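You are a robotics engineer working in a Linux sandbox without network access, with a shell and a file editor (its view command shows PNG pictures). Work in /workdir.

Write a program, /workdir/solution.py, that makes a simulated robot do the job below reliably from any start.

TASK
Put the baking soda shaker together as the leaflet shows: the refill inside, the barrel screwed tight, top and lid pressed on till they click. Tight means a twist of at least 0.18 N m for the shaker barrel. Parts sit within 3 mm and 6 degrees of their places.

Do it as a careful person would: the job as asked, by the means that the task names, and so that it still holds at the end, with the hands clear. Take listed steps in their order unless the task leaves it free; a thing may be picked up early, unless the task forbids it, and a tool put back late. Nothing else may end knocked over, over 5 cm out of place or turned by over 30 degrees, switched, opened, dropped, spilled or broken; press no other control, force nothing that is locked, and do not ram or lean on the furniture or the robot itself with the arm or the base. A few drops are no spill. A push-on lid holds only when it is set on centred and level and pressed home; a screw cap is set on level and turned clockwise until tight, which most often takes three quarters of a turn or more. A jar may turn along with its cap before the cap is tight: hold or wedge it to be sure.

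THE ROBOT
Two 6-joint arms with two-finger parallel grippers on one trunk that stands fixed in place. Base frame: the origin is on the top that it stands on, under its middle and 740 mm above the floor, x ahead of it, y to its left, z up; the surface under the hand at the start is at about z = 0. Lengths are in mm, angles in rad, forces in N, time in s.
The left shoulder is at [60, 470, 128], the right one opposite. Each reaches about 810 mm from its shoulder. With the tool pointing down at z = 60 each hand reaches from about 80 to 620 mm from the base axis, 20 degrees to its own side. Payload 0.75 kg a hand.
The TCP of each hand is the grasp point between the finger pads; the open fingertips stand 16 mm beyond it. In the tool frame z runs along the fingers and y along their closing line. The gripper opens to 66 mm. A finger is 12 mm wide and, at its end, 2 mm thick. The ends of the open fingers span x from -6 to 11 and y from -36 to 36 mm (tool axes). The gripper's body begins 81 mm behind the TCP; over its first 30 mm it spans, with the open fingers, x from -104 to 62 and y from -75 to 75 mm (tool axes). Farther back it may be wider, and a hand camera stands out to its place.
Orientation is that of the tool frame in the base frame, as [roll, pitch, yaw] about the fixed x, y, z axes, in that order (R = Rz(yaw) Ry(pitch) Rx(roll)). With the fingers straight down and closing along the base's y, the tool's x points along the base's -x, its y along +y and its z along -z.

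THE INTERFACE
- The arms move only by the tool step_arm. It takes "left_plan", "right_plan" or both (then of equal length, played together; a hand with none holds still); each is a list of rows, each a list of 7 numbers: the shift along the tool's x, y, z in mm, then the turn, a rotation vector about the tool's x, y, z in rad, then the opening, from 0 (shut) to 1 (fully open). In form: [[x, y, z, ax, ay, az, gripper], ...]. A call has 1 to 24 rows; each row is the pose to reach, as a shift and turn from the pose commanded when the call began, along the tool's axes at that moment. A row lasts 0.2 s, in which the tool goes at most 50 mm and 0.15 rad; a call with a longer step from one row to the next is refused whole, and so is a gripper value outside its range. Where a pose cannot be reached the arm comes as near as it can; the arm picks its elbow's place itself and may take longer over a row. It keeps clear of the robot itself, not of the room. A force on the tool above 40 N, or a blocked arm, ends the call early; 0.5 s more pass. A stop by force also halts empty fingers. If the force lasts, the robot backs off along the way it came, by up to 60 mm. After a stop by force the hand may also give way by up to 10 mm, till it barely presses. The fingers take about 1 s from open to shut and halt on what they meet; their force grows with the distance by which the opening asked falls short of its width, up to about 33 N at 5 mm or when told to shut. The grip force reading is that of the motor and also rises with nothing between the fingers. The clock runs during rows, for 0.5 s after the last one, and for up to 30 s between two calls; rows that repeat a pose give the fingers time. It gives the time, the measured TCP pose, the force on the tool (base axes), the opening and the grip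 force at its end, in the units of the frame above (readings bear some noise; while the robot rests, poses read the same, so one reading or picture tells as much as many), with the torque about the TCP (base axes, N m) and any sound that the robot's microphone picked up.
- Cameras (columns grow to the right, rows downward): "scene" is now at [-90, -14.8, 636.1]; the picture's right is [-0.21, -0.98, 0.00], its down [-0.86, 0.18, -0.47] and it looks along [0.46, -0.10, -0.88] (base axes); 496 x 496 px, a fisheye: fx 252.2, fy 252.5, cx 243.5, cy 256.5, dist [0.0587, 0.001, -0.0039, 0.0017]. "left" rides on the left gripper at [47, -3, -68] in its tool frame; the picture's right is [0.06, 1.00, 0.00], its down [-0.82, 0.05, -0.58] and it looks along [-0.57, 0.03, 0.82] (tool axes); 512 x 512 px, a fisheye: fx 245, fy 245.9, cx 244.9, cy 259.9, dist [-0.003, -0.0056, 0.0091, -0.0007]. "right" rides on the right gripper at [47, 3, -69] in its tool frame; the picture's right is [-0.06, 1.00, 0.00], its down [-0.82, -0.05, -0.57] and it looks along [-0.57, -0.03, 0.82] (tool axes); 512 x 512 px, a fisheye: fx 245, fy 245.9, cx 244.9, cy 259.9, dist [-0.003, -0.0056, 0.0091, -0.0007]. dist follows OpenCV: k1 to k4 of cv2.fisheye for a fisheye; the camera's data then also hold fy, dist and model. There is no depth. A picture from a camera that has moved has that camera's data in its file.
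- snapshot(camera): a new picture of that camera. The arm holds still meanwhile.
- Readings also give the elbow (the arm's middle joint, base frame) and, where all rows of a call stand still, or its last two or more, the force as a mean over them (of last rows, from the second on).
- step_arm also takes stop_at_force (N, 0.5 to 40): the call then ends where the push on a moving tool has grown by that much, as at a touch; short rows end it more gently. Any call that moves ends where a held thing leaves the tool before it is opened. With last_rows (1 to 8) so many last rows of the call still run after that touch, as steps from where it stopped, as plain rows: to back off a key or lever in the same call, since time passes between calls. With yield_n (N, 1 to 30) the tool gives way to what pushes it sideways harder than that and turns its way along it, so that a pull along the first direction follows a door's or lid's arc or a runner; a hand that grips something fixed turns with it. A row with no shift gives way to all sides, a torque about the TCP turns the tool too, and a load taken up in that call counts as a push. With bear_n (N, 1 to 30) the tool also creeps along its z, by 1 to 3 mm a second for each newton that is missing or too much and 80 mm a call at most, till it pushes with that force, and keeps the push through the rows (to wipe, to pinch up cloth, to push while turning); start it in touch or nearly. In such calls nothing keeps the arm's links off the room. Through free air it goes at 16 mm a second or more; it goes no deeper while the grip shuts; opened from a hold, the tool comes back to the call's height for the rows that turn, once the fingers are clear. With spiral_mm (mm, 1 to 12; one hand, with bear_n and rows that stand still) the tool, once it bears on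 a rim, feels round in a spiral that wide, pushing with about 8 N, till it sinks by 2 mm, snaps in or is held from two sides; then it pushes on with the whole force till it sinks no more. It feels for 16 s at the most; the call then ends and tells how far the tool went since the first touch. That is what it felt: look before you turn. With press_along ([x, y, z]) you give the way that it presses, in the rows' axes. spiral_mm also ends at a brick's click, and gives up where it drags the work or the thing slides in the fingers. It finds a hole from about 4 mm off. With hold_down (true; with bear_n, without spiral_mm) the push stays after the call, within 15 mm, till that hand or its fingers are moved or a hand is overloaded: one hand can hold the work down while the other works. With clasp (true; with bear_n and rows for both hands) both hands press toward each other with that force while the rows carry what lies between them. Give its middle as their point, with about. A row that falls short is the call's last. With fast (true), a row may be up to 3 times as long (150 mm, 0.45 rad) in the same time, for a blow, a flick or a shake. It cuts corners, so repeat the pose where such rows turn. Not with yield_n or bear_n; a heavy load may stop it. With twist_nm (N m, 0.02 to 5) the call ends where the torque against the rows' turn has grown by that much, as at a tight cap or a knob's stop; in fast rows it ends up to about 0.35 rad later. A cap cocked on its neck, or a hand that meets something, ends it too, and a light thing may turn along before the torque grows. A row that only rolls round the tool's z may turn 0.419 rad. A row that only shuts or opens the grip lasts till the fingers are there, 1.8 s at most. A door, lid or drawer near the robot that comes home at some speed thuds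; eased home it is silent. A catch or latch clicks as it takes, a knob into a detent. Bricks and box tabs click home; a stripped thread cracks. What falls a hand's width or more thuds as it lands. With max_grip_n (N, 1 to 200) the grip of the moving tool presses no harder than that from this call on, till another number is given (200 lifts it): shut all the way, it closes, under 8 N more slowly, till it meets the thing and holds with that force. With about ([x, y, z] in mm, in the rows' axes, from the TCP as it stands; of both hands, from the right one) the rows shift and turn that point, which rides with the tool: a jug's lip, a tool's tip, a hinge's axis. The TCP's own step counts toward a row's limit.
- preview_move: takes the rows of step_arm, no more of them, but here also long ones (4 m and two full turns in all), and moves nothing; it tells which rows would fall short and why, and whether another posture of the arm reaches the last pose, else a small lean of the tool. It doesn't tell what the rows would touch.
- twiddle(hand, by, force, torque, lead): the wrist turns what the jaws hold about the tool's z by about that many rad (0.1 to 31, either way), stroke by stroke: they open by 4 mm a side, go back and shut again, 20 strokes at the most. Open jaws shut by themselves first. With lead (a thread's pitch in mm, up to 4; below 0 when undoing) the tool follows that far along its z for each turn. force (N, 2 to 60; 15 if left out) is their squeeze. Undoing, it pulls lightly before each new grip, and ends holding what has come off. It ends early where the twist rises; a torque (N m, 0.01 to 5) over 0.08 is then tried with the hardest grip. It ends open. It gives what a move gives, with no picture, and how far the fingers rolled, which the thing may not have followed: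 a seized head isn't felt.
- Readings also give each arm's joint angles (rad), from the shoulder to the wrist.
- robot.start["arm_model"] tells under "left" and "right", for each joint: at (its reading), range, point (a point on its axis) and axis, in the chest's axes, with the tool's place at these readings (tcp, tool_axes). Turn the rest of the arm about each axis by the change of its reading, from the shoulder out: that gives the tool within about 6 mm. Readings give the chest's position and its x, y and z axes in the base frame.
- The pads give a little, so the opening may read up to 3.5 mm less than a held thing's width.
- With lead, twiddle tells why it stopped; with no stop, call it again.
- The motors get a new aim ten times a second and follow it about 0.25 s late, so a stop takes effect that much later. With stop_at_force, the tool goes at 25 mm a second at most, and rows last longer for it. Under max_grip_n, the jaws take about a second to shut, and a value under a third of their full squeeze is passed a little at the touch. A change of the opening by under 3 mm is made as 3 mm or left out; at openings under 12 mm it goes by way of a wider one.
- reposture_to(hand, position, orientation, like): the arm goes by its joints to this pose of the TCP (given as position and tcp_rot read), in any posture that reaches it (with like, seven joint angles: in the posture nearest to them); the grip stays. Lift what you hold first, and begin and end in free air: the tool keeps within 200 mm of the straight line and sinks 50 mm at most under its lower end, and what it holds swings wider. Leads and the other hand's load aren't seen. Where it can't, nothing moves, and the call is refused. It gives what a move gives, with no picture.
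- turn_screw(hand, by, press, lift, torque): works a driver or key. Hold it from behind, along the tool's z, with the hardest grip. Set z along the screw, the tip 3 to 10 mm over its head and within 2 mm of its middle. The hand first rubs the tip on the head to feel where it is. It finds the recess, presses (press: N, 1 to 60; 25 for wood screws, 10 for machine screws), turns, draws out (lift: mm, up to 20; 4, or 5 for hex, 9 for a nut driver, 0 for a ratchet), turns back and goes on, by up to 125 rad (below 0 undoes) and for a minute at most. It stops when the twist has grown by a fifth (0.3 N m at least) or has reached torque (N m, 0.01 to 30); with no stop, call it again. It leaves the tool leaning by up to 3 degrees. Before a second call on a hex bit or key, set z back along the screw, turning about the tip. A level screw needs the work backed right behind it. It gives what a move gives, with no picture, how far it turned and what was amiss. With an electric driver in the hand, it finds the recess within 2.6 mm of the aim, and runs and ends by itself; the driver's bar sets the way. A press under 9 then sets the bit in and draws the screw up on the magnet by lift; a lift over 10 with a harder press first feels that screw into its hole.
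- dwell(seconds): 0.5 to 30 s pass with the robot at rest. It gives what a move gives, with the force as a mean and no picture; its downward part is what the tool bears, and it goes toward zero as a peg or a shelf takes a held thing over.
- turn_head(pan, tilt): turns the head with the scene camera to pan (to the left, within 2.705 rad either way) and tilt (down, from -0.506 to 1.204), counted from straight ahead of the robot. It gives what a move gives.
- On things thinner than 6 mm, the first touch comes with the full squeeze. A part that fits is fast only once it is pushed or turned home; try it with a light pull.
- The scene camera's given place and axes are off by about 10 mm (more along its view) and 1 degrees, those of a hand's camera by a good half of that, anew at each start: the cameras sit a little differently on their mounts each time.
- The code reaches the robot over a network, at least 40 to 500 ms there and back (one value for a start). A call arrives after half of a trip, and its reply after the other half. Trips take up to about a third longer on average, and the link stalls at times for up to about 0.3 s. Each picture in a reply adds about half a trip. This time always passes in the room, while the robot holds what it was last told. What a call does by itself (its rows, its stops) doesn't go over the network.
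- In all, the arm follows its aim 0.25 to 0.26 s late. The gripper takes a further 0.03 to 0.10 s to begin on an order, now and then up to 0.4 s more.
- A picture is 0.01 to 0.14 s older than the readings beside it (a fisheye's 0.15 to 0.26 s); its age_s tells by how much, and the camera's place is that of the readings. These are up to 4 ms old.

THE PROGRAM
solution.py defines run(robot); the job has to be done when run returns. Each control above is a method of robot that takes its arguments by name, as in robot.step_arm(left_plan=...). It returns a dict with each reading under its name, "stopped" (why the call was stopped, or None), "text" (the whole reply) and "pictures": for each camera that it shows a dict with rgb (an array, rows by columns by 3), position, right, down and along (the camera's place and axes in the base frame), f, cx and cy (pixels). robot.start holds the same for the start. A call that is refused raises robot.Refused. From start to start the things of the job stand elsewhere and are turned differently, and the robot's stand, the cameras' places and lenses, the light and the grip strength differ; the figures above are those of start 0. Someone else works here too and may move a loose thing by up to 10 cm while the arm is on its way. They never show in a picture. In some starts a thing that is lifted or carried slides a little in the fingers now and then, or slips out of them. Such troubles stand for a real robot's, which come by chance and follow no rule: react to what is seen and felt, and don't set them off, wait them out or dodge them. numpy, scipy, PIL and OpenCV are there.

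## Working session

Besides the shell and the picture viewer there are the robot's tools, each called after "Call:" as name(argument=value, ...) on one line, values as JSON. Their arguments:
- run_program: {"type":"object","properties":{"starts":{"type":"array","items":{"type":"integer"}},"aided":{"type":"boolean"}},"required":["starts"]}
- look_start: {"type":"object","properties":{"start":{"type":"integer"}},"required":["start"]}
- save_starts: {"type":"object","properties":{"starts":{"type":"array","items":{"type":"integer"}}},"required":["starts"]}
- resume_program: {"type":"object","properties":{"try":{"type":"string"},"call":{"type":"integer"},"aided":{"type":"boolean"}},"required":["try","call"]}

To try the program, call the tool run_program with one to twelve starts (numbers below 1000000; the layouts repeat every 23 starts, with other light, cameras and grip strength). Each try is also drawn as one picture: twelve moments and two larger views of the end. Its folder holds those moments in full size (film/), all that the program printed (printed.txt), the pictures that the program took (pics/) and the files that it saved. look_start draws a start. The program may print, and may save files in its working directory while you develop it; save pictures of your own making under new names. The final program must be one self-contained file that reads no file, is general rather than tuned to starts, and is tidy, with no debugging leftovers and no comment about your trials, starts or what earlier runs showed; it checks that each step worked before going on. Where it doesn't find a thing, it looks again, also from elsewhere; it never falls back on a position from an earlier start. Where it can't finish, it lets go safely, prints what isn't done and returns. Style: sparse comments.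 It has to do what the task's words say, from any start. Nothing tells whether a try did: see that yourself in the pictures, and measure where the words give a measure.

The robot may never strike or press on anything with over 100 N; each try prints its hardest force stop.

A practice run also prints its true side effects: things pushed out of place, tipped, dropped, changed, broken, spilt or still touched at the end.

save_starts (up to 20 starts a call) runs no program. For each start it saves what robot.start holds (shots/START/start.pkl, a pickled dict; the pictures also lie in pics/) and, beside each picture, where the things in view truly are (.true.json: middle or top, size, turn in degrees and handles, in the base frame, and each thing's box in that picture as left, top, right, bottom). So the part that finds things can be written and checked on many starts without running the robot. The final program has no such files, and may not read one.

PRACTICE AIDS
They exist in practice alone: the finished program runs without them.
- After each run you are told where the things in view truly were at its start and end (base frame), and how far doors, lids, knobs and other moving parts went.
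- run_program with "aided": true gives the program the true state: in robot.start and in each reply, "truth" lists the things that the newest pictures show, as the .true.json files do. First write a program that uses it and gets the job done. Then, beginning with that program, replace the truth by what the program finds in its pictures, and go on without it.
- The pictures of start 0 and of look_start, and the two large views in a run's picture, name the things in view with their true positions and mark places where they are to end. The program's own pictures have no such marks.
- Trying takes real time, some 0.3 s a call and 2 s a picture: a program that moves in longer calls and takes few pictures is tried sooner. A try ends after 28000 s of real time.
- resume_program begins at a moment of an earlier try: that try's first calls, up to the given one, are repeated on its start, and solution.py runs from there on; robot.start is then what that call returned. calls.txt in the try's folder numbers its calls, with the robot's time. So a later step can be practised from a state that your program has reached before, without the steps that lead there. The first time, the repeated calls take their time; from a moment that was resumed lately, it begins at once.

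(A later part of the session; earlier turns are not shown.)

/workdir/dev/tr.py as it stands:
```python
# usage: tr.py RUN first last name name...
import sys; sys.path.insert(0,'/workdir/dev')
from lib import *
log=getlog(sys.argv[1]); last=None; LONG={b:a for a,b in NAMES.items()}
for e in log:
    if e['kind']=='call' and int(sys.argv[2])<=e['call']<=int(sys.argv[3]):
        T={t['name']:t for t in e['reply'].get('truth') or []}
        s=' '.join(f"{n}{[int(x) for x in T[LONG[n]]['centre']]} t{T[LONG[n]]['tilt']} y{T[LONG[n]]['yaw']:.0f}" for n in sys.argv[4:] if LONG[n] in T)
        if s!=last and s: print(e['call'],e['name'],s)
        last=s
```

```bash
cd /workdir; for s in 72 79; do echo == $s; awk '/CHECK seal/{f=1} /CHECK barrel/{f=0} f' runs/039_start$s/say.txt | grep "miss\|gripped\|held\|FAILED\|INSPECT\|sink" | cut -c1-150 | head -24; done; python3 dev/tr.py 39.79 120 200 seal | tail -22 | cut -c1-70
```

```text
== 72
[119 182s v38]   miss [ 1.2 -0.4  0.5]
[120 184s v38] gripped seal 49.0 0.0
[122 186s v39]   held seal 0.0 foot [ 4.2  0.1 27. ] axis [0. 0.] w 49.0
[122 186s v39]   held seal 0.0 foot [ 6.9  1.5 37.4] axis [-8.8  1.6] w 49.0
[122 186s v39] FAILED seal Dropped('the seal is no longer in the fingers')
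[139 210s v44]   miss [ 0.5 -0.4  0.6]
[141 213s v44] gripped seal 46.4 0.1
[143 214s v45]   held seal 0.65 foot [ 2.2 -0.2 21. ] axis [-0.3 -0. ] w 46.4
[147 224s v46]   held seal 0.62 foot [ 2.3 -0.1 21.1] axis [-0.3 -0. ] w 46.4
[150 227s v47]   held seal 0.63 foot [ 2.2 -0.1 21.3] axis [-0.3 -0. ] w 46.4
[152 229s v48]   held seal 0.66 foot [ 2.2 -0.1 20.9] axis [-0.3 -0. ] w 46.4
[154 231s v49]   held seal 0.64 foot [ 2.2 -0.1 21.5] axis [-0.3 -0. ] w 46.4
[156 234s v50]   held seal 0.7 foot [ 2.2 -0.1 21.7] axis [-0.3 -0. ] w 46.4
[176 265s v53] INSPECT seal 0.65 level 39.99 ang 1.72 off 1.7 R(0,1,40.0 t0) T(200,8,38 t0 y66)
== 79
[127 218s v37]   miss [0.9 0.8 0.5]
[128 221s v37] gripped seal 47.5 0.0
[130 222s v38]   held seal 0.0 foot [ 3.6 -0.1 22.4] axis [0. 0.] w 49.0
[130 222s v38]   held seal 0.0 foot [ 8.5  0.9 37.2] axis [-3.3 -0.2] w 49.0
[130 222s v38] FAILED seal Dropped('the seal is no longer in the fingers')
[150 252s v43]   miss [-0.4  0.2  0. ]
[152 256s v43] gripped seal 45.9 0.1
[154 257s v44]   held seal 0.65 foot [ 1.5  0.  21.8] axis [ 0.1 -0. ] w 45.9
[158 264s v45]   held seal 0.63 foot [ 1.6 -0.1 21.4] axis [0.1 0. ] w 45.9
[161 268s v46]   held seal 0.59 foot [ 1.5 -0.  21.9] axis [ 0.1 -0. ] w 45.9
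[163 271s v47]   held seal 0.69 foot [ 1.5 -0.  21.8] axis [ 0.1 -0. ] w 46.0
[165 273s v48]   held seal 0.64 foot [ 1.5 -0.  21.9] axis [ 0.1 -0. ] w 46.0
[167 276s v49]   held seal 0.0 foot [ 1.   0.  20.9] axis [ 0.1 -0. ] w 48.8
[167 276s v49]   held seal 0.66 foot [ 4.6  1.1 22.5] axis [-2.4 -0.2] w 48.8
[167 276s v49] FAILED seal Dropped('the seal is no longer in the fingers')
[179 299s v51] INSPECT seal 0.66 level 53.01 ang 3.1 off 0.45 R(-1,0,53.0 t4) T(266,-9,38 t0 y-41)
[196 326s v53] INSPECT seal 0.67 level 38.03 ang 7.09 off 0.62 R(0,1,40.0 t0) T(266,-9,38 t0 y-41)
120 step_arm seal[312, 119, 13] t0 y-85
128 step_arm seal[311, 118, 13] t0 y-85
129 step_arm seal[311, 119, 13] t0 y-85
151 step_arm seal[311, 118, 13] t0 y-85
153 step_arm seal[313, 117, 46] t0 y-85
154 snapshot seal[313, 117, 47] t0 y-85
155 step_arm seal[314, 115, 132] t0 y-85
156 step_arm seal[308, 22, 129] t1 y-40
157 step_arm seal[307, 20, 115] t0 y-40
159 step_arm seal[264, -11, 106] t1 y-40
160 step_arm seal[266, -11, 99] t1 y-40
162 step_arm seal[267, -9, 89] t2 y-41
164 step_arm seal[267, -8, 74] t1 y-41
166 step_arm seal[265, -9, 67] t3 y-47
168 step_arm seal[265, -9, 66] t4 y-47
186 step_arm seal[266, -9, 65] t2 y-47
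187 step_arm seal[266, -9, 65] t1 y-47
188 step_arm seal[266, -9, 64] t0 y-47
189 step_arm seal[266, -8, 59] t2 y-47
190 step_arm seal[266, -8, 53] t0 y-47
```

```bash
cd /workdir && awk '/CHECK seal/{f=1} /CHECK barrel/{f=0} f' runs/039_start87/say.txt | grep "miss\|gripped\|FAILED\|INSPECT\|sink\|press\|gate\|tips" | cut -c1-165; grep -h INSPECT runs/039_start{73,79,82}/say.txt | grep seal | cut -c1-140
```

```text
[142 221s v42]   miss [-0.8  0.1 -0.2]
[144 224s v42] gripped seal 45.6 0.0
[153 237s v45]   gate refill goal 4 gap 5.41 off [-0.5 -1.   0. ] F [ 3.7 -8.8  4.7] R(2,-1,87.0 t0)
[155 240s v46]   gate refill goal -4.5 gap -7.1 off [-0.8  0.6  0. ] F [  4.1 -12.9   2.7] R(1,1,74.0 t0)
[157 242s v47]   gate cup goal 4 gap 2.64 off [-1.3  1.1  0. ] F [  5.4 -11.5   2.6] R(1,2,60.0 t0)
[159 244s v48]   gate cup goal -4.5 gap -7.93 off [ 0.9 -0.2  0. ] F [-6.4 14.3 -0.5] R(1,0,51.0 t15)
[168 260s v49]   tips 69.76 [-0.1 -0.7  0. ] R(1,1,50.0 t16)
[170 264s v49]   press 10 level 54.67 tilt [-0.1 -0.2] F [ 0.2 -1.1  4.6]   R(1,1,50.0 t16) T(268,-6,38 t0 y82)
[171 266s v49]   press 14 level 50.26 tilt [-0.3  0.3] F [-0.7  0.1  7.4]   R(1,1,50.0 t16) T(268,-6,38 t0 y82)
[172 268s v49]   press 18 level 50.05 tilt [-0.   0.3] F [-1.4 -0.3 17.7]   R(1,1,50.0 t16) T(268,-6,38 t0 y82)
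[173 270s v49]   press 22 level 50.04 tilt [-0.   0.3] F [ 1.6 -6.9 21.1]   R(1,1,50.0 t16) T(268,-6,38 t0 y82)
[174 271s v49]   press 26 level 50.04 tilt [-0.   0.3] F [-6.1 11.9 20.2]   R(1,1,50.0 t15) T(268,-6,38 t0 y82)
[175 273s v49]   press 29 level 49.93 tilt [0.2 0.3] F [-4.3  6.4 24. ]   R(1,1,50.0 t14) T(268,-6,38 t0 y82)
[176 275s v49]   press 32 level 49.93 tilt [0.2 0.3] F [ 0.3 -5.  30.3]   R(1,1,51.0 t13) T(268,-6,38 t0 y82)
[182 283s v50] INSPECT seal 0.68 level 46.11 ang 13.18 off 0.91 R(1,1,50.0 t16) T(268,-6,38 t0 y82)
[188 291s v51]   tips 64.31 [ 0.6  1.3 -0. ] R(1,1,50.0 t15)
[190 293s v52]   tips 64.38 [0.5 1.2 0. ] R(1,1,50.0 t15)
[192 294s v53]   tips 64.32 [-0.3  1.3  0. ] R(0,1,50.0 t15)
[194 296s v54]   tips 64.63 [ 0.3  0.4 -0. ] R(0,1,50.0 t15)
[196 300s v54]   press 10 level 52.12 tilt [-0.2 -0.2] F [-5.3 10.4  3.6]   R(0,1,50.0 t16) T(268,-6,38 t0 y84)
[197 302s v54]   press 14 level 50.92 tilt [-0.2 -0.1] F [ 2.  -6.4 12.3]   R(0,1,50.0 t16) T(268,-6,38 t0 y84)
[198 304s v54]   press 18 level 50.82 tilt [-0.2 -0.1] F [ 0.4 -0.3 15.2]   R(0,1,50.0 t16) T(268,-6,38 t0 y84)
[199 306s v54]   press 22 level 50.72 tilt [-0.2 -0.1] F [ 0.3 -2.1 20.4]   R(0,1,50.0 t16) T(268,-6,38 t0 y84)
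[200 308s v54]   press 26 level 50.72 tilt [-0.2 -0. ] F [-5.2  9.8 18.6]   R(0,1,50.0 t16) T(268,-6,38 t0 y84)
[201 309s v54]   press 29 level 50.62 tilt [-0.2 -0. ] F [ 3.5 -7.5 29.2]   R(0,1,50.0 t16) T(268,-6,38 t0 y84)
[202 311s v54]   press 32 level 50.62 tilt [-0.2 -0. ] F [ 1.2 -3.7 28.5]   R(0,1,50.0 t16) T(268,-6,38 t0 y84)
[208 319s v55] INSPECT seal 0.67 level 46.51 ang 3.54 off 0.31 R(0,1,50.0 t16) T(268,-6,38 t0 y84)
[214 327s v56]   tips 61.3 [ 1.9  0.5 -0. ] R(0,1,50.0 t16)
[216 329s v57]   tips 61.0 [1.2 0.3 0. ] R(-1,1,50.0 t18)
[218 330s v58]   tips 61.61 [-1.5  0.3  0. ] R(0,1,50.0 t18)
[220 332s v59]   tips 61.67 [-1.7  0.2  0. ] R(0,1,50.0 t18)
[222 334s v60]   tips 61.87 [ 0.2 -0.   0. ] R(0,1,50.0 t18)
[224 338s v60]   press 10 level 50.63 tilt [-0.1 -0. ] F [ 1.2 -2.6  7.3]   R(0,1,49.0 t17) T(267,-7,38 t0 y85)
[225 340s v60]   press 14 level 50.53 tilt [-0.1  0. ] F [-2.8  6.4  9.5]   R(0,1,49.0 t17) T(267,-7,38 t0 y85)
[226 342s v60]   press 18 level 50.43 tilt [-0.1  0.1] F [ 2.8 -6.4 18.8]   R(0,1,49.0 t17) T(267,-7,38 t0 y85)
[227 344s v60]   press 22 level 50.34 tilt [-0.2  0. ] F [ 3.3 -7.1 21.4]   R(0,1,49.0 t17) T(267,-7,38 t0 y85)
[228 346s v60]   press 26 level 50.33 tilt [-0.1  0.1] F [-4.1 11.  19.4]   R(0,1,49.0 t17) T(267,-7,38 t0 y85)
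[229 347s v60]   press 29 level 50.13 tilt [-0.2  0.1] F [ 3.  -7.1 29. ]   R(0,1,49.0 t17) T(267,-7,38 t0 y85)
[230 349s v60]   press 32 level 50.14 tilt [-0.1 -0. ] F [  5.  -10.6  33.6]   R(0,1,49.0 t18) T(267,-7,38 t0 y85)
[236 356s v61] INSPECT seal 0.67 level 45.02 ang 5.16 off 0.38 R(0,1,49.0 t18) T(267,-7,38 t0 y85)
[242 365s v62]   tips 60.32 [0.4 0.9 0. ] R(0,1,49.0 t17)
[244 366s v63]   tips 61.26 [ 0.7 -0.   0. ] R(0,1,49.0 t17)
[246 371s v63]   press 10 level 50.77 tilt [-0.1  0.4] F [-2.7  9.2  2.7]   R(0,1,49.0 t16) T(268,-7,38 t0 y84)
[247 372s v63]   press 14 level 50.27 tilt [-0.1  0.3] F [ 2.9 -6.2 13.2]   R(0,1,49.0 t16) T(268,-7,38 t0 y84)
[248 374s v63]   press 18 level 50.28 tilt [-0.1  0.2] F [-3.3  6.8 12. ]   R(0,1,49.0 t16) T(268,-7,38 t0 y84)
[249 376s v63]   press 22 level 50.17 tilt [0.  0.3] F [-2.3  4.8 15.9]   R(0,1,49.0 t16) T(268,-7,38 t0 y84)
[250 378s v63]   press 26 level 50.07 tilt [-0.   0.2] F [-0.3  2.9 21.3]   R(0,1,49.0 t16) T(268,-7,38 t0 y84)
[251 380s v63]   press 29 level 50.08 tilt [-0.   0.1] F [-1.7  4.7 22.9]   R(0,1,49.0 t16) T(268,-7,38 t0 y84)
[252 382s v63]   press 32 level 49.97 tilt [-0.   0.2] F [-2.6  6.3 24.2]   R(0,1,49.0 t16) T(268,-7,38 t0 y84)
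[258 390s v64] INSPECT seal 0.68 level 46.0 ang 0.86 off 0.26 R(0,1,49.0 t16) T(268,-7,38 t0 y84)
[264 398s v65]   tips 62.17 [-0.5  0.1  0. ] R(0,1,49.0 t15)
[266 402s v65]   press 10 level 46.99 tilt [-0.2  0.4] F [ 1.3 -4.7  6.2]   R(0,0,48.0 t12) T(268,-7,38 t0 y84)
[267 404s v65]   press 14 level 45.38 tilt [-0.1  0.5] F [ 0.6 -0.3  9.4]   R(0,1,48.0 t12) T(268,-7,38 t0 y84)
[268 406s v65]   press 18 level 42.61 tilt [-0.5  0.5] F [ 0.6 -2.4  9.8]   R(0,0,47.0 t12) T(268,-7,38 t0 y84)
[269 408s v65]   press 22 level 42.2 tilt [-0.4  0.7] F [-4.4 11.3 17.6]   R(0,0,46.0 t12) T(268,-7,38 t0 y83)
[270 410s v65]   press 26 level 41.51 tilt [-0.3  0.4] F [ 2.2 -6.8 24.4]   R(0,0,46.0 t12) T(268,-7,38 t0 y83)
[271 411s v65]   press 29 level 41.09 tilt [-0.1  0.4] F [-0.1 -1.8 25.1]   R(0,0,45.0 t11) T(268,-7,38 t0 y83)
[272 413s v65]   press 32 level 40.99 tilt [0.  0.4] F [ 2.5 -7.7 34.4]   R(0,0,45.0 t11) T(268,-7,38 t0 y83)
[278 421s v66] FAILED seal Failed('the shaker is not where it was')
[288 438s v68] INSPECT seal 0.62 level 54.07 ang 11.71 off 1.74 R(0,-1,51.0 t16) T(296,-3,38 t0 y56)
[294 450s v69]   tips 73.79 [-0.4  0.6  0. ] R(0,-1,51.0 t16)
[296 454s v69]   press 10 level 54.76 tilt [-0.1  0.5] F [ 0.8 -0.5  4.3]   R(0,-1,50.0 t15) T(296,-3,38 t0 y56)
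[297 455s v69]   press 14 level 51.26 tilt [-0.2  0.6] F [-0.8  1.4  7.9]   R(0,-1,50.0 t15) T(296,-3,38 t0 y56)
[298 458s v69]   press 18 level 46.56 tilt [-0.4  0.7] F [-2.   3.3  7.1]   R(1,-1,51.0 t12) T(295,-3,38 t0 y56)
[299 460s v69]   press 22 level 43.77 tilt [-0.3  0.6] F [-2.9  7.9 14.4]   R(1,-1,50.0 t15) T(295,-3,38 t0 y56)
[300 461s v69]   press 26 level 43.48 tilt [-0.1  0.3] F [ 4.8 -6.3 24.6]   R(0,-1,50.0 t15) T(296,-3,38 t0 y56)
[301 463s v69]   press 29 level 43.29 tilt [-0.1  0.2] F [-6.2 11.6 18.3]   R(0,-1,50.0 t15) T(296,-3,38 t0 y56)
[302 465s v69]   press 32 level 43.28 tilt [-0.1  0.3] F [-7.5 13.4 20.8]   R(0,-1,50.0 t15) T(296,-3,38 t0 y56)
[308 475s v70] INSPECT seal 0.68 level 48.08 ang 12.08 off 1.23 R(0,0,49.0 t12) T(295,0,38 t0 y56)
[314 486s v71]   tips 64.13 [ 0.4  2.4 -0. ] R(0,0,49.0 t12)
[316 488s v72]   tips 64.36 [-0.1  0.9 -0. ] R(0,0,48.0 t11)
[318 492s v72]   press 10 level 50.75 tilt [-0.1  0. ] F [-2.   4.7  2.7]   R(0,0,47.0 t6) T(295,0,38 t0 y56)
[319 494s v72]   press 14 level 46.44 tilt [-0.2  0.2] F [-3.6  6.8  5.1]   R(0,0,45.0 t5) T(295,0,38 t0 y56)
[320 495s v72]   press 18 level 42.75 tilt [0.  0.1] F [ 5.  -9.9 12.5]   R(0,1,42.0 t0) T(295,0,38 t0 y56)
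[321 497s v72]   press 22 level 41.05 tilt [0.1 0. ] F [ 2.1 -5.2 17.7]   R(0,1,40.0 t0) T(295,0,38 t0 y56)
[322 499s v72]   press 26 level 41.06 tilt [-0.  -0.2] F [ 0.7  1.3 22.7]   R(0,0,40.0 t0) T(295,1,38 t0 y56)
[323 501s v72]   press 29 level 41.05 tilt [ 0.  -0.1] F [ 1.8 -5.4 26.6]   R(0,0,40.0 t0) T(295,1,38 t0 y56)
[324 503s v72]   press 32 level 40.96 tilt [-0.  -0.2] F [ 1.2 -2.9 28.6]   R(0,0,40.0 t0) T(295,1,38 t0 y56)
[330 512s v73] INSPECT seal 0.68 level 39.52 ang 5.23 off 1.03 R(0,1,40.0 t0) T(294,1,38 t0 y56)
[153 223s v46] INSPECT seal 0.66 level 48.08 ang 11.46 off 1.06 R(0,-1,47.0 t14) T(206,8,38 t0 y94)
[173 256s v48] INSPECT seal 0.67 level 40.0 ang 1.22 off 0.32 R(1,0,40.0 t0) T(206,7,38 t0 y94)
[179 299s v51] INSPECT seal 0.66 level 53.01 ang 3.1 off 0.45 R(-1,0,53.0 t4) T(266,-9,38 t0 y-41)
[196 326s v53] INSPECT seal 0.67 level 38.03 ang 7.09 off 0.62 R(0,1,40.0 t0) T(266,-9,38 t0 y-41)
[224 327s v63] INSPECT seal 0.7 level 40.07 ang 9.25 off 1.76 R(0,0,40.0 t0) T(247,-5,38 t0 y106)
[242 355s v67] INSPECT seal 0.7 level 40.02 ang 5.16 off 1.69 R(0,1,40.0 t0) T(247,-7,38 t0 y105)
```

```bash
cd /workdir; wc -l src/*; cat src/e_job.py
```

```text
  198 src/a_geom.py
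  279 src/b_view.py
  244 src/c_arm.py
  146 src/d_scene.py
  696 src/e_job.py
 1563 total


@dataclass(frozen=True)
class Hold:
    """Height of the gripped point on a part's axis, how far the fingertips reach beyond it, and the width there."""
    height: float
    depth: float
    width: float
    force: float = 200
    inside: bool = False

    @property
    def opening(self):
        return self.width - 10 if self.inside else OPEN

    def holds(self, width):
        return width < self.width + 2.2 if self.inside else abs(width - self.width) < 6


HOLDS = {'cup': Hold(52, 6, 50.6, 20), 'refill': Hold(72, 9, 42.7, 9), 'seal': Hold(8, 2.3, 46.3, inside=True),
         'barrel': Hold(48, 10, 52.5), 'band': Hold(28, 4, 46, inside=True), 'sieve': Hold(11.5, 2.7, 53, 12),
         'top': Hold(15, 6, 59.6, 25), 'lid': Hold(7.5, 4, 49.6, 25)}
# Side play of the parts in the shaker, and for each the parts that it has to pass, with the height of its foot there.
PLAY = {'cup': 0.01, 'refill': 1.0, 'seal': 0.8, 'barrel': 0.2, 'band': 0.8, 'sieve': 0.8, 'top': 0.2, 'lid': 0.2}
GATES = {'refill': [('cup', 58, 2.0)], 'seal': [('refill', 82, 1.8), ('cup', 58, 1.3)],
         'barrel': [('refill', 87, 3.0), ('refill', 74, 1.8), ('cup', 58, 1.0)], 'band': [('barrel', 106, 1.5)],
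         'sieve': [('barrel', 106, 2.0)], 'top': [('sieve', 113.6, 1.0)], 'lid': [('top', 124.8, 1.0)]}
PAST_REFILL = 43.4
THREAD_START = 54.0
COLLAR = 12.7
TWIST = 0.21
ROLL = 2.8
SNAPPING = ('top', 'lid')
MAST_LEAN = 0.12
PAD = 2.0
FINGERTIPS = Body('cup', np.array([PAD, 0.0, TIP]), -UP)


@cache
def hand_points(opening=OPEN):
    fingers = [[x, side * y, TIP - t] for t in np.linspace(0, 97, 12) for x in (-6 - 0.32 * t, 2, 11 + 0.15 * t)
               for y in (opening / 2 + 1, min(opening / 2 + 3 + 0.45 * t, 75)) for side in (1, -1)]
    body = [[x, y, z] for x in np.linspace(-104, 62, 12) for y in np.linspace(-75, 75, 11) for z in (-81, -115)]
    camera = [[x, y, -52] for x in np.linspace(28, 76, 5) for y in np.linspace(-25, 25, 5)]
    return np.array(fingers + body + camera)


def grip_point(body, R):
    hold = HOLDS[body.name]
    return body.at(hold.height) - R @ [0 if body.name == 'barrel' else PAD, 0, TIP - hold.depth]


def hover_point(body, R, gap):
    p = grip_point(body, R)
    return p - R[:, 2] * (TIP - ((body.hull() - p) @ R[:, 2]).min() + gap)


def foot_first(view, refill):
    """Turns a lying refill's model end for end if the green bar of its label, which marks the foot, is at the top."""
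    up = unit(across(view.eye - refill.middle, refill.axis))
    turns = np.linspace(-1.25, 1.25, 25)[:, None]
    arc = refill.shape.radius * (np.cos(turns) * up + np.sin(turns) * np.cross(refill.axis, up))
    ends = [refill.at(heights[:, None, None]) + arc for heights in (np.arange(4.0, 17), refill.shape.height - np.arange(4.0, 17))]
    foot, top = (np.percentile(np.log(view.sample(view.pixel(end)) + 8) @ [-1, 1, 0], 95) for end in ends)
    SAY('  label', foot, top)  #dbg
    return refill if foot > top else Body(refill.name, refill.top, -refill.axis)


class Job:
    def __init__(self, robot):
        self.robot = robot
        self.arms = [Arm(robot, side) for side in ('left', 'right')]
        self.board, self.parts = None, {}
        self.doubted, self.missed = [], []
        self.held = None
        self.cup, self.site, self.count = None, None, 0
        self.tight = False

    @property
    def stack(self):
        return stack_on(self.cup, self.count)

    @property
    def load(self):
        return self.held or FINGERTIPS

    @property
    def carried(self):
        return self.arm.from_tool(self.load)

    @property
    def snapped(self):
        return any('snap' in arm.heard for arm in self.arms)

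    # Getting about

    def outline(self, opening=None):
        hand = hand_points(opening or round(self.arm.width))
        return hand if self.held is None else np.vstack([hand, self.held.hull()])

    def room(self, p, R, without=None):
        """Distance of the hand, and of what it holds, from everything but the top that the parts stand on."""
        local = self.outline(without and HOLDS[without].opening)
        points = local @ R.T + p
        bodies = [body for body in [*self.parts.values(), *self.stack] if body.name != without]
        gaps = [body.distance(points).min() for body in bodies if norm((body.middle - p)[:2]) < 260]
        x, y, z = points.T
        mast = np.hypot(x + MAST_LEAN * z, y) - np.interp(z, [40, 60], [56, 45])
        feet = np.hypot(x - SHOULDERS[0, 0], abs(y) - SHOULDERS[0, 1]) - np.interp(z, [25, 45], [110, 70])
        return min(z[local[:, 2] < -50].min() - BOARD_TOP, mast.min(), feet.min(), *gaps)

    def routes(self, p, R, goal):
        """Joint paths from over the hand's place to over the pose: higher and higher, straight or round the mast."""
        arm = self.arm
        for height in range(50, 260, 20):
            first, last = np.r_[arm.p[:2], max(arm.p[2], height)], np.r_[p[:2], max(p[2], height)]
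            start = arm.inverse(first, arm.R, arm.q)
            middle, hub = (first + last) / 2, np.array([260.0, 230.0 * arm.sign, max(first[2], last[2])])
            for stops in ([], [(middle + 90 * unit(middle * [1, 1, 0]), 0.5)], [(hub, 0.0), (hub, 1.0)]) if arm.allows(start, 0.0) else []:
                path = [start]
                for point, share in [*stops, (last, 1.0)]:
                    leg = arm.line(point, R, 45, path[-1], start + (goal - start) * share)
                    if leg is None:
                        break
                    path += list(leg[1:])
                else:
                    yield first, np.array(path)

    def travel(self, p, R):
        """Rises as far as needed, crosses over and comes down to the pose."""
        arm, local = self.arm, self.outline()
        goal = arm.posture(p, R, 0.05)
        if goal is None:
            raise Failed(f'the {arm.side} hand cannot reach {np.round(p)}')
        best = np.inf, None, None
        for first, path in self.routes(p, R, goal):
            poses = [arm.forward(q)[:2] for q in path]
            rooms = np.array([min(self.room(*pose), (local @ pose[1][2]).min() + pose[0][2] - BOARD_TOP) for pose in poses])
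            crowding = (np.maximum(22 - rooms, 0) ** 2).sum()
            if rooms.min() > min(0, rooms[0] - 2) and crowding + 2 * len(path) + first[2] / 2 < best[0]:
                best = crowding + 2 * len(path) + first[2] / 2, first, path
                least = rooms.min()  #dbg
                if crowding < 5:
                    break
        _, first, path = best
        if path is None:
            raise Failed(f'no free way to {np.round(p)}')
        SAY('travel', arm.side, p, 'room', least, 'z', first[2], len(path))  #dbg
        if first[2] > arm.p[2] + 3:
            arm.move(first, step=25)
        if not arm.follow(np.vstack([arm.q, path[1:]]), rest=1):
            raise Failed(f'the {arm.side} hand was stopped on its way')
        arm.move(p, R)

    def park(self):
        arm = self.arm
        if norm(arm.p - arm.home) > 30:
            self.travel(arm.home, downward(0.0))
        arm.jump(arm.posture(arm.home, downward(0.0)))

    def use(self, arm):
        if arm is not self.arm:
            self.park()
            self.arm = arm

    # Finding the parts

    def wake(self):
        """Brings both hands out of the scene camera's way, and finds their cameras' places."""
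        for arm in self.arms:
            if arm.mount: continue  #dbg
            for shift in (0, 60, -60):
                arm.jump(arm.posture(arm.home + [shift, 0, 0], downward(0.0)))
                if arm.calibrate():
                    break
            else:
                raise Failed(f'the {arm.side} camera does not show the fingers')

    def overviews(self):
        self.park()
        for pan in np.roll([0.0, 0.6, -0.6], len(self.doubted)):
            self.robot.turn_head(pan=float(pan), tilt=1.2)
            view = View(self.robot.snapshot(camera='scene')['pictures']['scene'])
            fits = view.align(*plate_edges(), 3.0) > 0.6
            TRACE('scene', view=view, truth=dict(self.robot.truth))  #dbg
            if fits:
                self.board = find_board(view) or self.board
                if self.board:
                    yield view
        for arm in self.arms if self.board and self.held is None else []:
            self.use(arm)
            self.travel(np.array([290.0, 170.0 * arm.sign, 270.0]), downward(0.0))
            yield arm.look()

    def survey(self, wanted):
        """Looks over the table, from more places if needed, till the cup and the wanted part are found."""
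        names = [name for name in ['cup', *ORDER[max(self.count, 1):]] if self.held is None or name != self.held.name]
        found = {}
        for view in self.overviews():
            found = Survey(view, self.board).find(names, max(self.count, 1), self.doubted) | found
            SAY('survey', *[f'{n}{np.round(b.middle)}t{angle(b.axis, UP):.0f} {TRUE(n)}' for n, b in found.items()])  #dbg
            missing = [name for name in names if name in ('cup', wanted) and name not in found]
            if not missing:
                self.parts = found
                self.cup = found.pop('cup') if self.count else None
                return
        raise Failed(f'the {wanted} or the cup is nowhere to be seen')

    def find(self, guesses, shift, tilt, view=None):
        screens = [body for body in self.stack if body.name != guesses[0].name]
        fit = search(view or self.arm.look(), guesses, shift, tilt, screens=screens)
        SAY('  find', fit.body.name, fit.match, 'moved', fit.body.top - guesses[0].top, 'ang', angle(fit.body.axis, guesses[0].axis), 'tool', self.arm.to_tool(fit.body).foot, TRUE(fit.body.name))  #dbg
        if fit.match < 0.4:
            self.doubted.append(guesses[0])
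            raise Failed(f'the {fit.body.name} is not where it was')
        return fit.body

    # Picking up and putting down

    def best_grip(self, body):
        edge = self.board.outward(body.middle) * (-48 < self.board.inside(body.middle) < 8)
        options = []
        for arm in self.arms:
            if abs(body.axis[2]) < 0.5:
                level = unit(np.cross(UP, body.axis))
                ways = [(-rot(-level * lean) @ body.axis, sign * level, abs(lean - 0.95)) for lean in (0.8, 0.95, 1.1) for sign in (1, -1)]
                turns = [(np.column_stack([np.cross(y, z), y, z]), 10 * cost) for z, y, cost in ways]
            else:
                turns = [(swing(UP, body.axis) @ downward(arm.bearing(body.foot) + roll) @ rot([0, lean, 0]), 2 * abs(roll) + 50 * abs(lean))
                         for roll in np.arange(-2.6, 2.61, 0.2) for lean in (0, -0.3, 0.3, -0.5, 0.5)]
            for R, cost in turns:
                p = grip_point(body, R)
                room = self.room(p, R, body.name)
                cost += 25 * abs(R[:, 1] @ edge) + 40 * abs(R[2, 1]) + 0.03 * norm(p - arm.shoulder)
                cost += 12 * sum(side == arm.side and norm(p - p0) < 25 and norm(rotvec(R0.T @ R)) < 0.7 for side, p0, R0 in self.missed)
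                options.append((min(room, 22) + 2 * min(room, 8) - cost, room, arm, R))
        for _, room, arm, R in sorted(options, key=lambda option: -option[0]):
            ends = grip_point(body, R), hover_point(body, R, 45)
            if min(room + 3, self.room(ends[1], R, body.name)) > 0 and all(arm.posture(p, R) is not None for p in ends):
                SAY('grip plan', body.name, arm.side, 'room', room, 'lean', angle(-R[:, 2], body.axis), 'q', arm.posture(grip_point(body, R), R))  #dbg
                return arm, R
        raise Failed(f'no way to grip the {body.name}')

    def approach(self, name):
        """Brings a hand over a part, and gives the part as that hand sees it, and how to turn the hand for the grip."""
        for _ in range(3):
            planned = self.parts[name]
            arm, R = self.best_grip(planned)
            self.missed.append((arm.side, grip_point(planned, R), R))
            self.use(arm)
            self.travel(hover_point(planned, R, 35), R)
            guesses = [planned]
            if planned.axis[2] > 0.5:
                others = [place(name, planned.foot) for place in (self.board.stand, self.board.lean)]
                guesses += [other.moved((planned.middle - other.middle) * [1, 1, 0]) for other in others
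                            if self.board.bears(other) and angle(other.axis, planned.axis) > 5]
            view = arm.look()
            body = self.find(guesses, 8, 4, view)
            if name == 'refill' and body.axis[2] < 0.5:
                body = foot_first(view, body)
            if angle(body.axis, planned.axis) < 9:
                break
            self.parts[name] = body.moved(planned.middle - body.middle)
            self.missed.pop()
        return body, swing(planned.axis, body.axis) @ R

    def pick(self, name):
        body, R = self.approach(name)
        arm, hold = self.arm, HOLDS[name]
        arm.grip = hold.opening / OPEN
        for gap in (10, 6):
            arm.settle(hover_point(body, R, gap), R, side=1.0 if gap < 10 else 9, height=4)
            axis, body = body.axis, self.find([body], 2, 2)
            R = swing(axis, body.axis) @ R
        slack = min(0.5 + hold.depth / 4, 2.5)
        for _ in range(4):
            arm.settle(grip_point(body, R), R, side=1.3, height=slack, tries=2, step=6, free=False)
            body = self.find([body], 1.2, 1)
            miss = (grip_point(body, arm.R) - arm.p) @ arm.R
            if (abs(miss) < [1.5, 1.2, slack]).all():
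                break
        SAY('  miss', miss)  #dbg
        arm.set_grip(hold.width + 3 if hold.inside else 0, hold.force)
        SAY('gripped', name, arm.width, arm.reply[arm.side + '_grip_force'])  #dbg
        held = arm.to_tool(body)
        self.held = held.moved(-held.at(hold.height) * [0, 1, 0], swing(held.axis, unit(held.axis * [1, 0, 1])), held.at(hold.height))
        del self.parts[name]
        arm.move(arm.p + (32 if body.axis[2] > 0.5 else 85) * UP, step=10)
        self.see_held(arm.look(), 1.5)
        self.missed = []

    def see_held(self, view, size, screens=()):
        """Updates the held part's place in the hand; if it has slid or swung far, the search is widened."""
        arm, hold = self.arm, HOLDS[self.held.name]
        pivot = self.carried.at(hold.height)
        for size, swings in ((size, [0]), (3, [0] if hold.inside else np.arange(-1.2, 1.3, 0.2))):
            guesses = [self.carried.moved(0, rot(arm.R[:, 1] * turn), pivot) for turn in swings]
            tilt = 0.05 if hold.inside and size < 3 else size * np.array([0.3, 1.4, 0.1])
            fit = search(view, guesses, size * np.array([1, 0.2, 1.4]), tilt, screens=screens, R=arm.R, pivot=pivot)
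            SAY('  held', self.held.name, fit.match, 'foot', arm.to_tool(fit.body).foot, 'axis', np.degrees(arm.to_tool(fit.body).axis[:2]), 'w', arm.width)  #dbg
< truncated lines 309-417 >
... stand where it was put')
            self.cup, self.count = self.parts.pop('cup'), 1
            self.site = self.cup.foot
        for arm in self.arms[::-1]:
            if not arm.tuned:
                self.tune(arm)

    # Building it

    def see_stack(self, view, shift, loose=None):
        """Updates the shaker's place. A loose part, one that is not on its seat, is taken as a screen."""
        self.cup = Body('cup', self.cup.top * [1, 1, 0] + BOARD_TOP * UP, UP)
        stack = [body for body in self.stack if loose is None or body.name != loose.name]
        own = [(PLAY[body.name], 0.4 * (body.name != 'cup') + 0.01, 0.2) for body in stack]
        for size in (shift, 6):
            fit = locate(view, stack, [size, size, 0.7], 0.4, [loose] if loose else [], own=own)
            SAY('  stack', fit.match, 'moved', (fit.bodies[0].top - self.cup.top) @ self.arm.R, 'cup', fit.bodies[0].foot, np.degrees(fit.bodies[0].axis[:2]), 'side', np.array([norm(across(b.foot - fit.bodies[0].foot, self.cup.axis)) for b in fit.bodies]))  #dbg
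            if fit.match > 0.33:
                self.cup = fit.bodies[0]
                return {body.name: body.top for body in fit.bodies}
        raise Failed('the shaker is not where it was')

    def level(self, body):
        return (body.foot - self.cup.foot) @ self.cup.axis

    def summit(self, bodies):
        return max(((body.hull() - self.cup.foot) @ self.cup.axis).max() for body in bodies)

    def lower(self, centre, level, **options):
        """Brings the held part's foot, or the bare fingertips, to a level over the cup's foot, on the upright line through centre."""
        foot = centre + self.cup.axis * (level - (centre - self.cup.foot) @ self.cup.axis)
        self.arm.move(*self.carry_pose(foot, unit(self.cup.axis + UP), self.arm.R), lever=self.load.foot[2], **options)

    def thread(self, centres, target, level, play):
        """Centres the held part just over the target and lowers it, again and again till it has entered."""
        arm, goal = self.arm, level + 4
        for _ in range(20):
            self.lower(centres[target], goal, step=12 if goal > level else 3, free=False)
            view = arm.look()
            self.see_held(view, 0.6, self.stack)
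            centres = self.see_stack(view, 0.6, self.carried)
            gap, off = self.level(self.carried) - level, across(self.carried.foot - centres[target], self.cup.axis)
            SAY('  gate', target, 'goal', goal - level, 'gap', gap, 'off', off @ arm.R, 'F', arm.force, REL(self.held.name))  #dbg
            if gap < -2.2 and norm(off) < play + 3:
                return centres
            if goal > level and gap > 1.5:
                arm.learn()
            if goal > level:
                goal = level + (-4.5 if norm(off) < play + 0.5 else 3)
            else:
                goal = level + (gap - 5 if norm(off) < 0.7 * play and goal > level - 5 else 3)
        raise Failed(f'the {self.held.name} does not go over the {target}')

    def sink(self):
        """Lowers the held part till it, or the fingertips in it, come to rest."""
        name, centre = self.held.name, self.carried.foot
        floor = THREAD_START if name == 'barrel' else self.held.shape.seat
        if HOLDS[name].inside:
            floor = GATES[name][-1][1] + TIP - self.held.foot[2] + 1.5
        for _ in range(5):
            level = self.level(self.carried)
            if level < floor + 1:
                break
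            self.lower(centre, max(level - 25, floor - 1), step=4, free=False)
            SAY('  sink', self.level(self.carried), 'floor', floor, 'F', self.arm.force, REL(name))  #dbg
            if self.level(self.carried) > level - 1:
                break

    def insert(self, name):
        """Takes a part and sets it on or into the shaker. The barrel also gets its first turn."""
        for _ in range(3):
            if self.held is None:
                self.pick(name)
            if self.held.name == name and angle(self.held.axis, -UP) < 12 and (name != 'seal' or self.arm.width > PAST_REFILL + 1.3):
                break
            self.put_down(self.free_spot(self.cup.foot))
        else:
            raise Failed(f'the {name} does not sit well in the fingers')
        CHECK(self, 'holding ' + name)  #dbg
        arm, height = self.arm, self.summit(self.stack)
        p, R = self.carry_pose(self.cup.at(height + 14), UP, downward(arm.bearing(self.cup.foot) + 1.8 * arm.sign))
        self.travel(p - 50 * R[:, 0], R)
        view = arm.look()
        self.see_held(view, 1.5)
        centres = self.see_stack(view, 3, self.carried)
        self.lower(centres[GATES[name][0][0]], height + 10)
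        for gate in GATES[name]:
            centres = self.thread(centres, *gate)
        self.sink()
        body = self.carried
        if name == 'barrel':
            self.count = ORDER.index(name) + 1
            self.turn(14)
        self.release(PAST_REFILL if name == 'seal' else HOLDS[name].opening, [body, *self.stack], 10)
        self.count = ORDER.index(name) + 1
        return body

    def upright_posture(self):
        """Joint angles that keep the hand's load at its level, upright and over the middle of the cup."""
        q = self.arm.inverse(*self.carry_pose(self.cup.at(self.level(self.carried)), UP, self.arm.R), self.arm.q)
        if q is None:
            raise Failed('the shaker is out of reach')
        return q

    def turn(self, push):
        """One clockwise stroke, bearing down so that the cup stays put. True if the twist rose as at a tight thread."""
        arm, q = self.arm, self.upright_posture()
        arm.follow([arm.q, q, q, q], push * np.array([0, 0.5, 1]))
        tight = stopped = False
        while not tight and arm.sign * arm.q[5] > 0.25 - ROLL:
            rolls = arm.sign * np.arange(arm.sign * arm.q[5], -ROLL, -0.14)[:10]
            stopped = not arm.follow([np.r_[q[:5], roll] for roll in rolls], push, twist_nm=TWIST)
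            tight = 'torque grew' in arm.reply['text'] or arm.torque[2] > TWIST + 0.1
            SAY('  screw', arm.q[5], 'level', self.level(self.carried), 'tilt', np.degrees(arm.R[:2, 2]), 'F', arm.force, 'T', arm.torque.tolist(), PEEK(), REL('barrel'), TRUE('barrel'), TRUE('cup'))  #dbg
            if stopped and not tight:
                raise Failed('the hand was stopped while turning the barrel')
        arm.follow([arm.q] * 4, [0, 0, 0] if stopped else push * np.array([0.6, 0.3, 0]))
        return tight

    def screw(self, barrel):
        """Turns the barrel stroke by stroke, with the fingertips down on its collar, till the twist rises at its seat."""
        arm = self.arm
        for stroke in range(7):
            if stroke:
                arm.follow([np.r_[arm.q[:5], roll] for roll in np.linspace(arm.q[5], arm.sign * ROLL, 5)], rest=1)
            else:
                R = downward(arm.bearing(barrel.foot) + ROLL)
                self.travel(hover_point(barrel, R, 8), R)
            R = swing(arm.R[:, 2], -UP) @ arm.R
            arm.settle(grip_point(barrel, R), R, side=2, height=4)
            barrel = self.find([barrel], 1.5, 1)
            arm.settle(barrel.at(COLLAR + TIP + 2), R, step=10)
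            arm.set_grip(0)
            if not HOLDS['barrel'].holds(arm.width):
                raise Failed('the barrel is not between the fingers')
            self.held = Body('barrel', arm.to_tool(barrel).foot * UP, -UP)
            self.cup = Body('cup', self.carried.foot * [1, 1, 0] + self.cup.foot * UP, UP)
            tight = self.turn(26 if stroke < 4 else 33)
            barrel = self.carried
            if tight:
                self.tight = True
                return self.release(OPEN, [barrel], 10)
            self.held = None
            arm.set_grip(OPEN)
        raise Failed('the barrel does not get tight')

    def press(self, body):
        """Pushes a part home with the fingertips on its top; a ring that is askew gets one of them on its high side."""
        arm, name, shape = self.arm, body.name, body.shape
        ring, askew = HOLDS[name].inside, angle(body.axis, self.cup.axis) > 5
        opening = 14 if not ring else shape.tubes[0][0] + shape.radius - (3.4 if askew else 2.4)
        clear = self.summit([body, *self.stack])
        if askew and ring:
            bearing = arm.bearing(self.cup.foot)
            roll = (np.arctan2(body.axis[1], body.axis[0]) - bearing) % np.pi - np.pi / 2
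            R = downward(bearing + roll)
            self.travel(*self.carry_pose(self.cup.at(clear + 10), UP, R))
        elif norm(across(self.carried.foot - self.cup.foot, UP)) > 10:
            self.travel(*self.carry_pose(self.cup.at(clear + 10), UP, arm.R))
        arm.set_grip(opening)
        start = max(self.summit([body]), GATES[name][-1][1]) + 4
        for _ in range(8):
            self.lower(self.cup.foot, start, step=10)
            if ring:
                self.see_stack(arm.look(), 0.8, body)
            off = across(self.carried.foot - self.cup.foot, self.cup.axis)
            SAY('  tips', self.level(self.carried), off @ arm.R, REL(name))  #dbg
            if norm(off) < (0.9 if ring else 2):
                break
        self.lower(self.cup.foot, self.summit([body]) - 2, step=3, free=False)
        last = 0
        for push in (12, 18, 24, 29, 34, 38, 42) if name in SNAPPING else (10, 14, 18, 22, 26, 29, 32):
            if not arm.follow([self.upright_posture()] * 5, np.linspace(last, push, 4), rest=1):
                push = 0
                break
            last = push
            SAY('  press', push, 'level', self.level(self.carried) - shape.height, 'tilt', np.degrees(arm.R[:2, 2]), 'F', arm.force, arm.heard, PEEK(), REL(name), TRUE('cup'))  #dbg
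            if self.snapped if name in SNAPPING else self.level(self.carried) < shape.seat + shape.height + 1:
                break
        arm.follow([arm.q] * 5, np.linspace(push, 0, 5)[1:])
        self.lower(self.carried.foot, clear + 10, step=10, free=False)

    def inspect(self, name):
        """Looks at the shaker from the side, and gives the pose of the part that was put on last."""
        arm, seated = self.arm, self.stack[-1]
        R = downward(arm.bearing(self.cup.foot))
        arm.grip = 1.0
        self.travel(self.cup.at(self.summit(self.stack) + 8 + TIP) + 75 * R[:, 0], R)
        view = arm.look()
        self.see_stack(view, 3)
        *below, seated = self.stack
        rises = np.arange(0, GATES[name][-1][1] - seated.shape.seat + 1, 2 if name == 'seal' else 6)
        guesses = [seated.moved(rise * seated.axis) for rise in rises]
        if name == 'seal':
            tint = Tint(view, guesses[4], below)
            leans = [rot(0.2 * rot(UP * turn)[:, 0]) for turn in np.arange(8) * np.pi / 4]
            body = tint.fit(guesses + [guess.moved(0, lean, guess.middle) for guess in guesses for lean in leans])
            match = tint.share(body) - 0.25
        else:
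            fit = search(view, guesses, 2, 2, screens=below)
            body, match = fit.body, fit.match
        SAY('INSPECT', name, match, 'level', self.level(body), 'ang', angle(body.axis, self.cup.axis), 'off', norm(across(body.foot - self.cup.foot, self.cup.axis)), REL(name), TRUE('cup'))  #dbg
        if match < 0.38 or norm(across(body.middle - self.cup.foot, self.cup.axis)) > 4:
            self.count -= 1
            raise Failed(f'the {name} is not on the shaker')
        return body

    def add(self, name):
        fresh = name not in ORDER[:self.count]
        body = self.insert(name) if fresh else None
        for _ in range(5):
            if name == 'barrel' and body:
                self.screw(body)
            elif body and (name in SNAPPING or name == 'seal' or not fresh):
                self.press(body)
            fresh, body = False, self.inspect(name)
            proud = self.summit([body]) - body.shape.seat - body.shape.height
            if name == 'barrel':
                done = proud < 0.9 and self.tight
            elif name in SNAPPING:
                done = proud < 4.5 and self.snapped
            else:
                done = proud < (4.5 if name == 'seal' else 3)
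            if done:
                return
        raise Failed(f'the {name} does not go home')

    def back_off(self, error):
        """Gets the hand clear after a mishap. A part that was lost over the shaker counts as put on, till it is inspected."""
        arm = self.arm
        if self.held and (isinstance(error, Dropped) or self.held.name in ORDER[:self.count]):
            name = self.held.name
            if self.count and name == ORDER[self.count] and norm((self.carried.foot - self.cup.foot)[:2]) < 15:
                self.count += 1
            self.held = None
            arm.set_grip(PAST_REFILL if name == 'seal' else HOLDS[name].opening)
        near = [body for body in [*self.parts.values(), *self.stack] if norm((body.middle - arm.p)[:2]) < 120]
        lowest = (self.outline() @ arm.R[2]).min() + arm.p[2]
        rise = max([BOARD_TOP + 30] + [body.hull()[:, 2].max() for body in near]) + 15 - lowest
        for way in (unit(UP - arm.R[:, 2]), UP) if rise > 0 else ():
            with suppress(Failed):
                arm.move(arm.p + rise * way, step=10, free=False)
                break
        if self.held is None:
            arm.set_grip(OPEN)

    def step(self, name):
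        """Does one step of the leaflet, taking stock and trying again after each mishap."""
        error = None
        for arm in self.arms:
            arm.heard = ''
        for _ in range(7):
            try:
                if error:
                    self.back_off(error)
                if error or name not in self.parts:
                    self.survey(name)
                if self.count == 1 and norm(self.cup.foot - self.site) > 25:
                    self.parts['cup'], self.cup, self.count = self.cup, None, 0
                self.set_cup()
                if name != 'cup':
                    self.add(name)
                return
            except (Failed, ValueError, self.robot.Refused) as mishap:
                SAY('FAILED', name, repr(mishap))  #dbg
                error = mishap
        raise error

    def give_up(self, error):
        for action in (lambda: self.back_off(error), lambda: self.held and self.put_down(self.free_spot(self.cup.foot if self.cup else 0)), self.park):
            with suppress(Failed, ValueError, self.robot.Refused):
                action()


def run(robot):
    job, todo = Job(robot), list(ORDER)
    job, todo = RESUME(robot, job, todo)  #dbg
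    try:
        job.wake()
        while todo:
            CHECK(job, todo[0])  #dbg
            job.step(todo[0])
            todo.pop(0)
        job.park()
    except (Failed, ValueError, robot.Refused) as error:
        job.give_up(error)
        print(f'Stopped: {error}. Not done: {", ".join(todo) or "parking the hand"}.')
```

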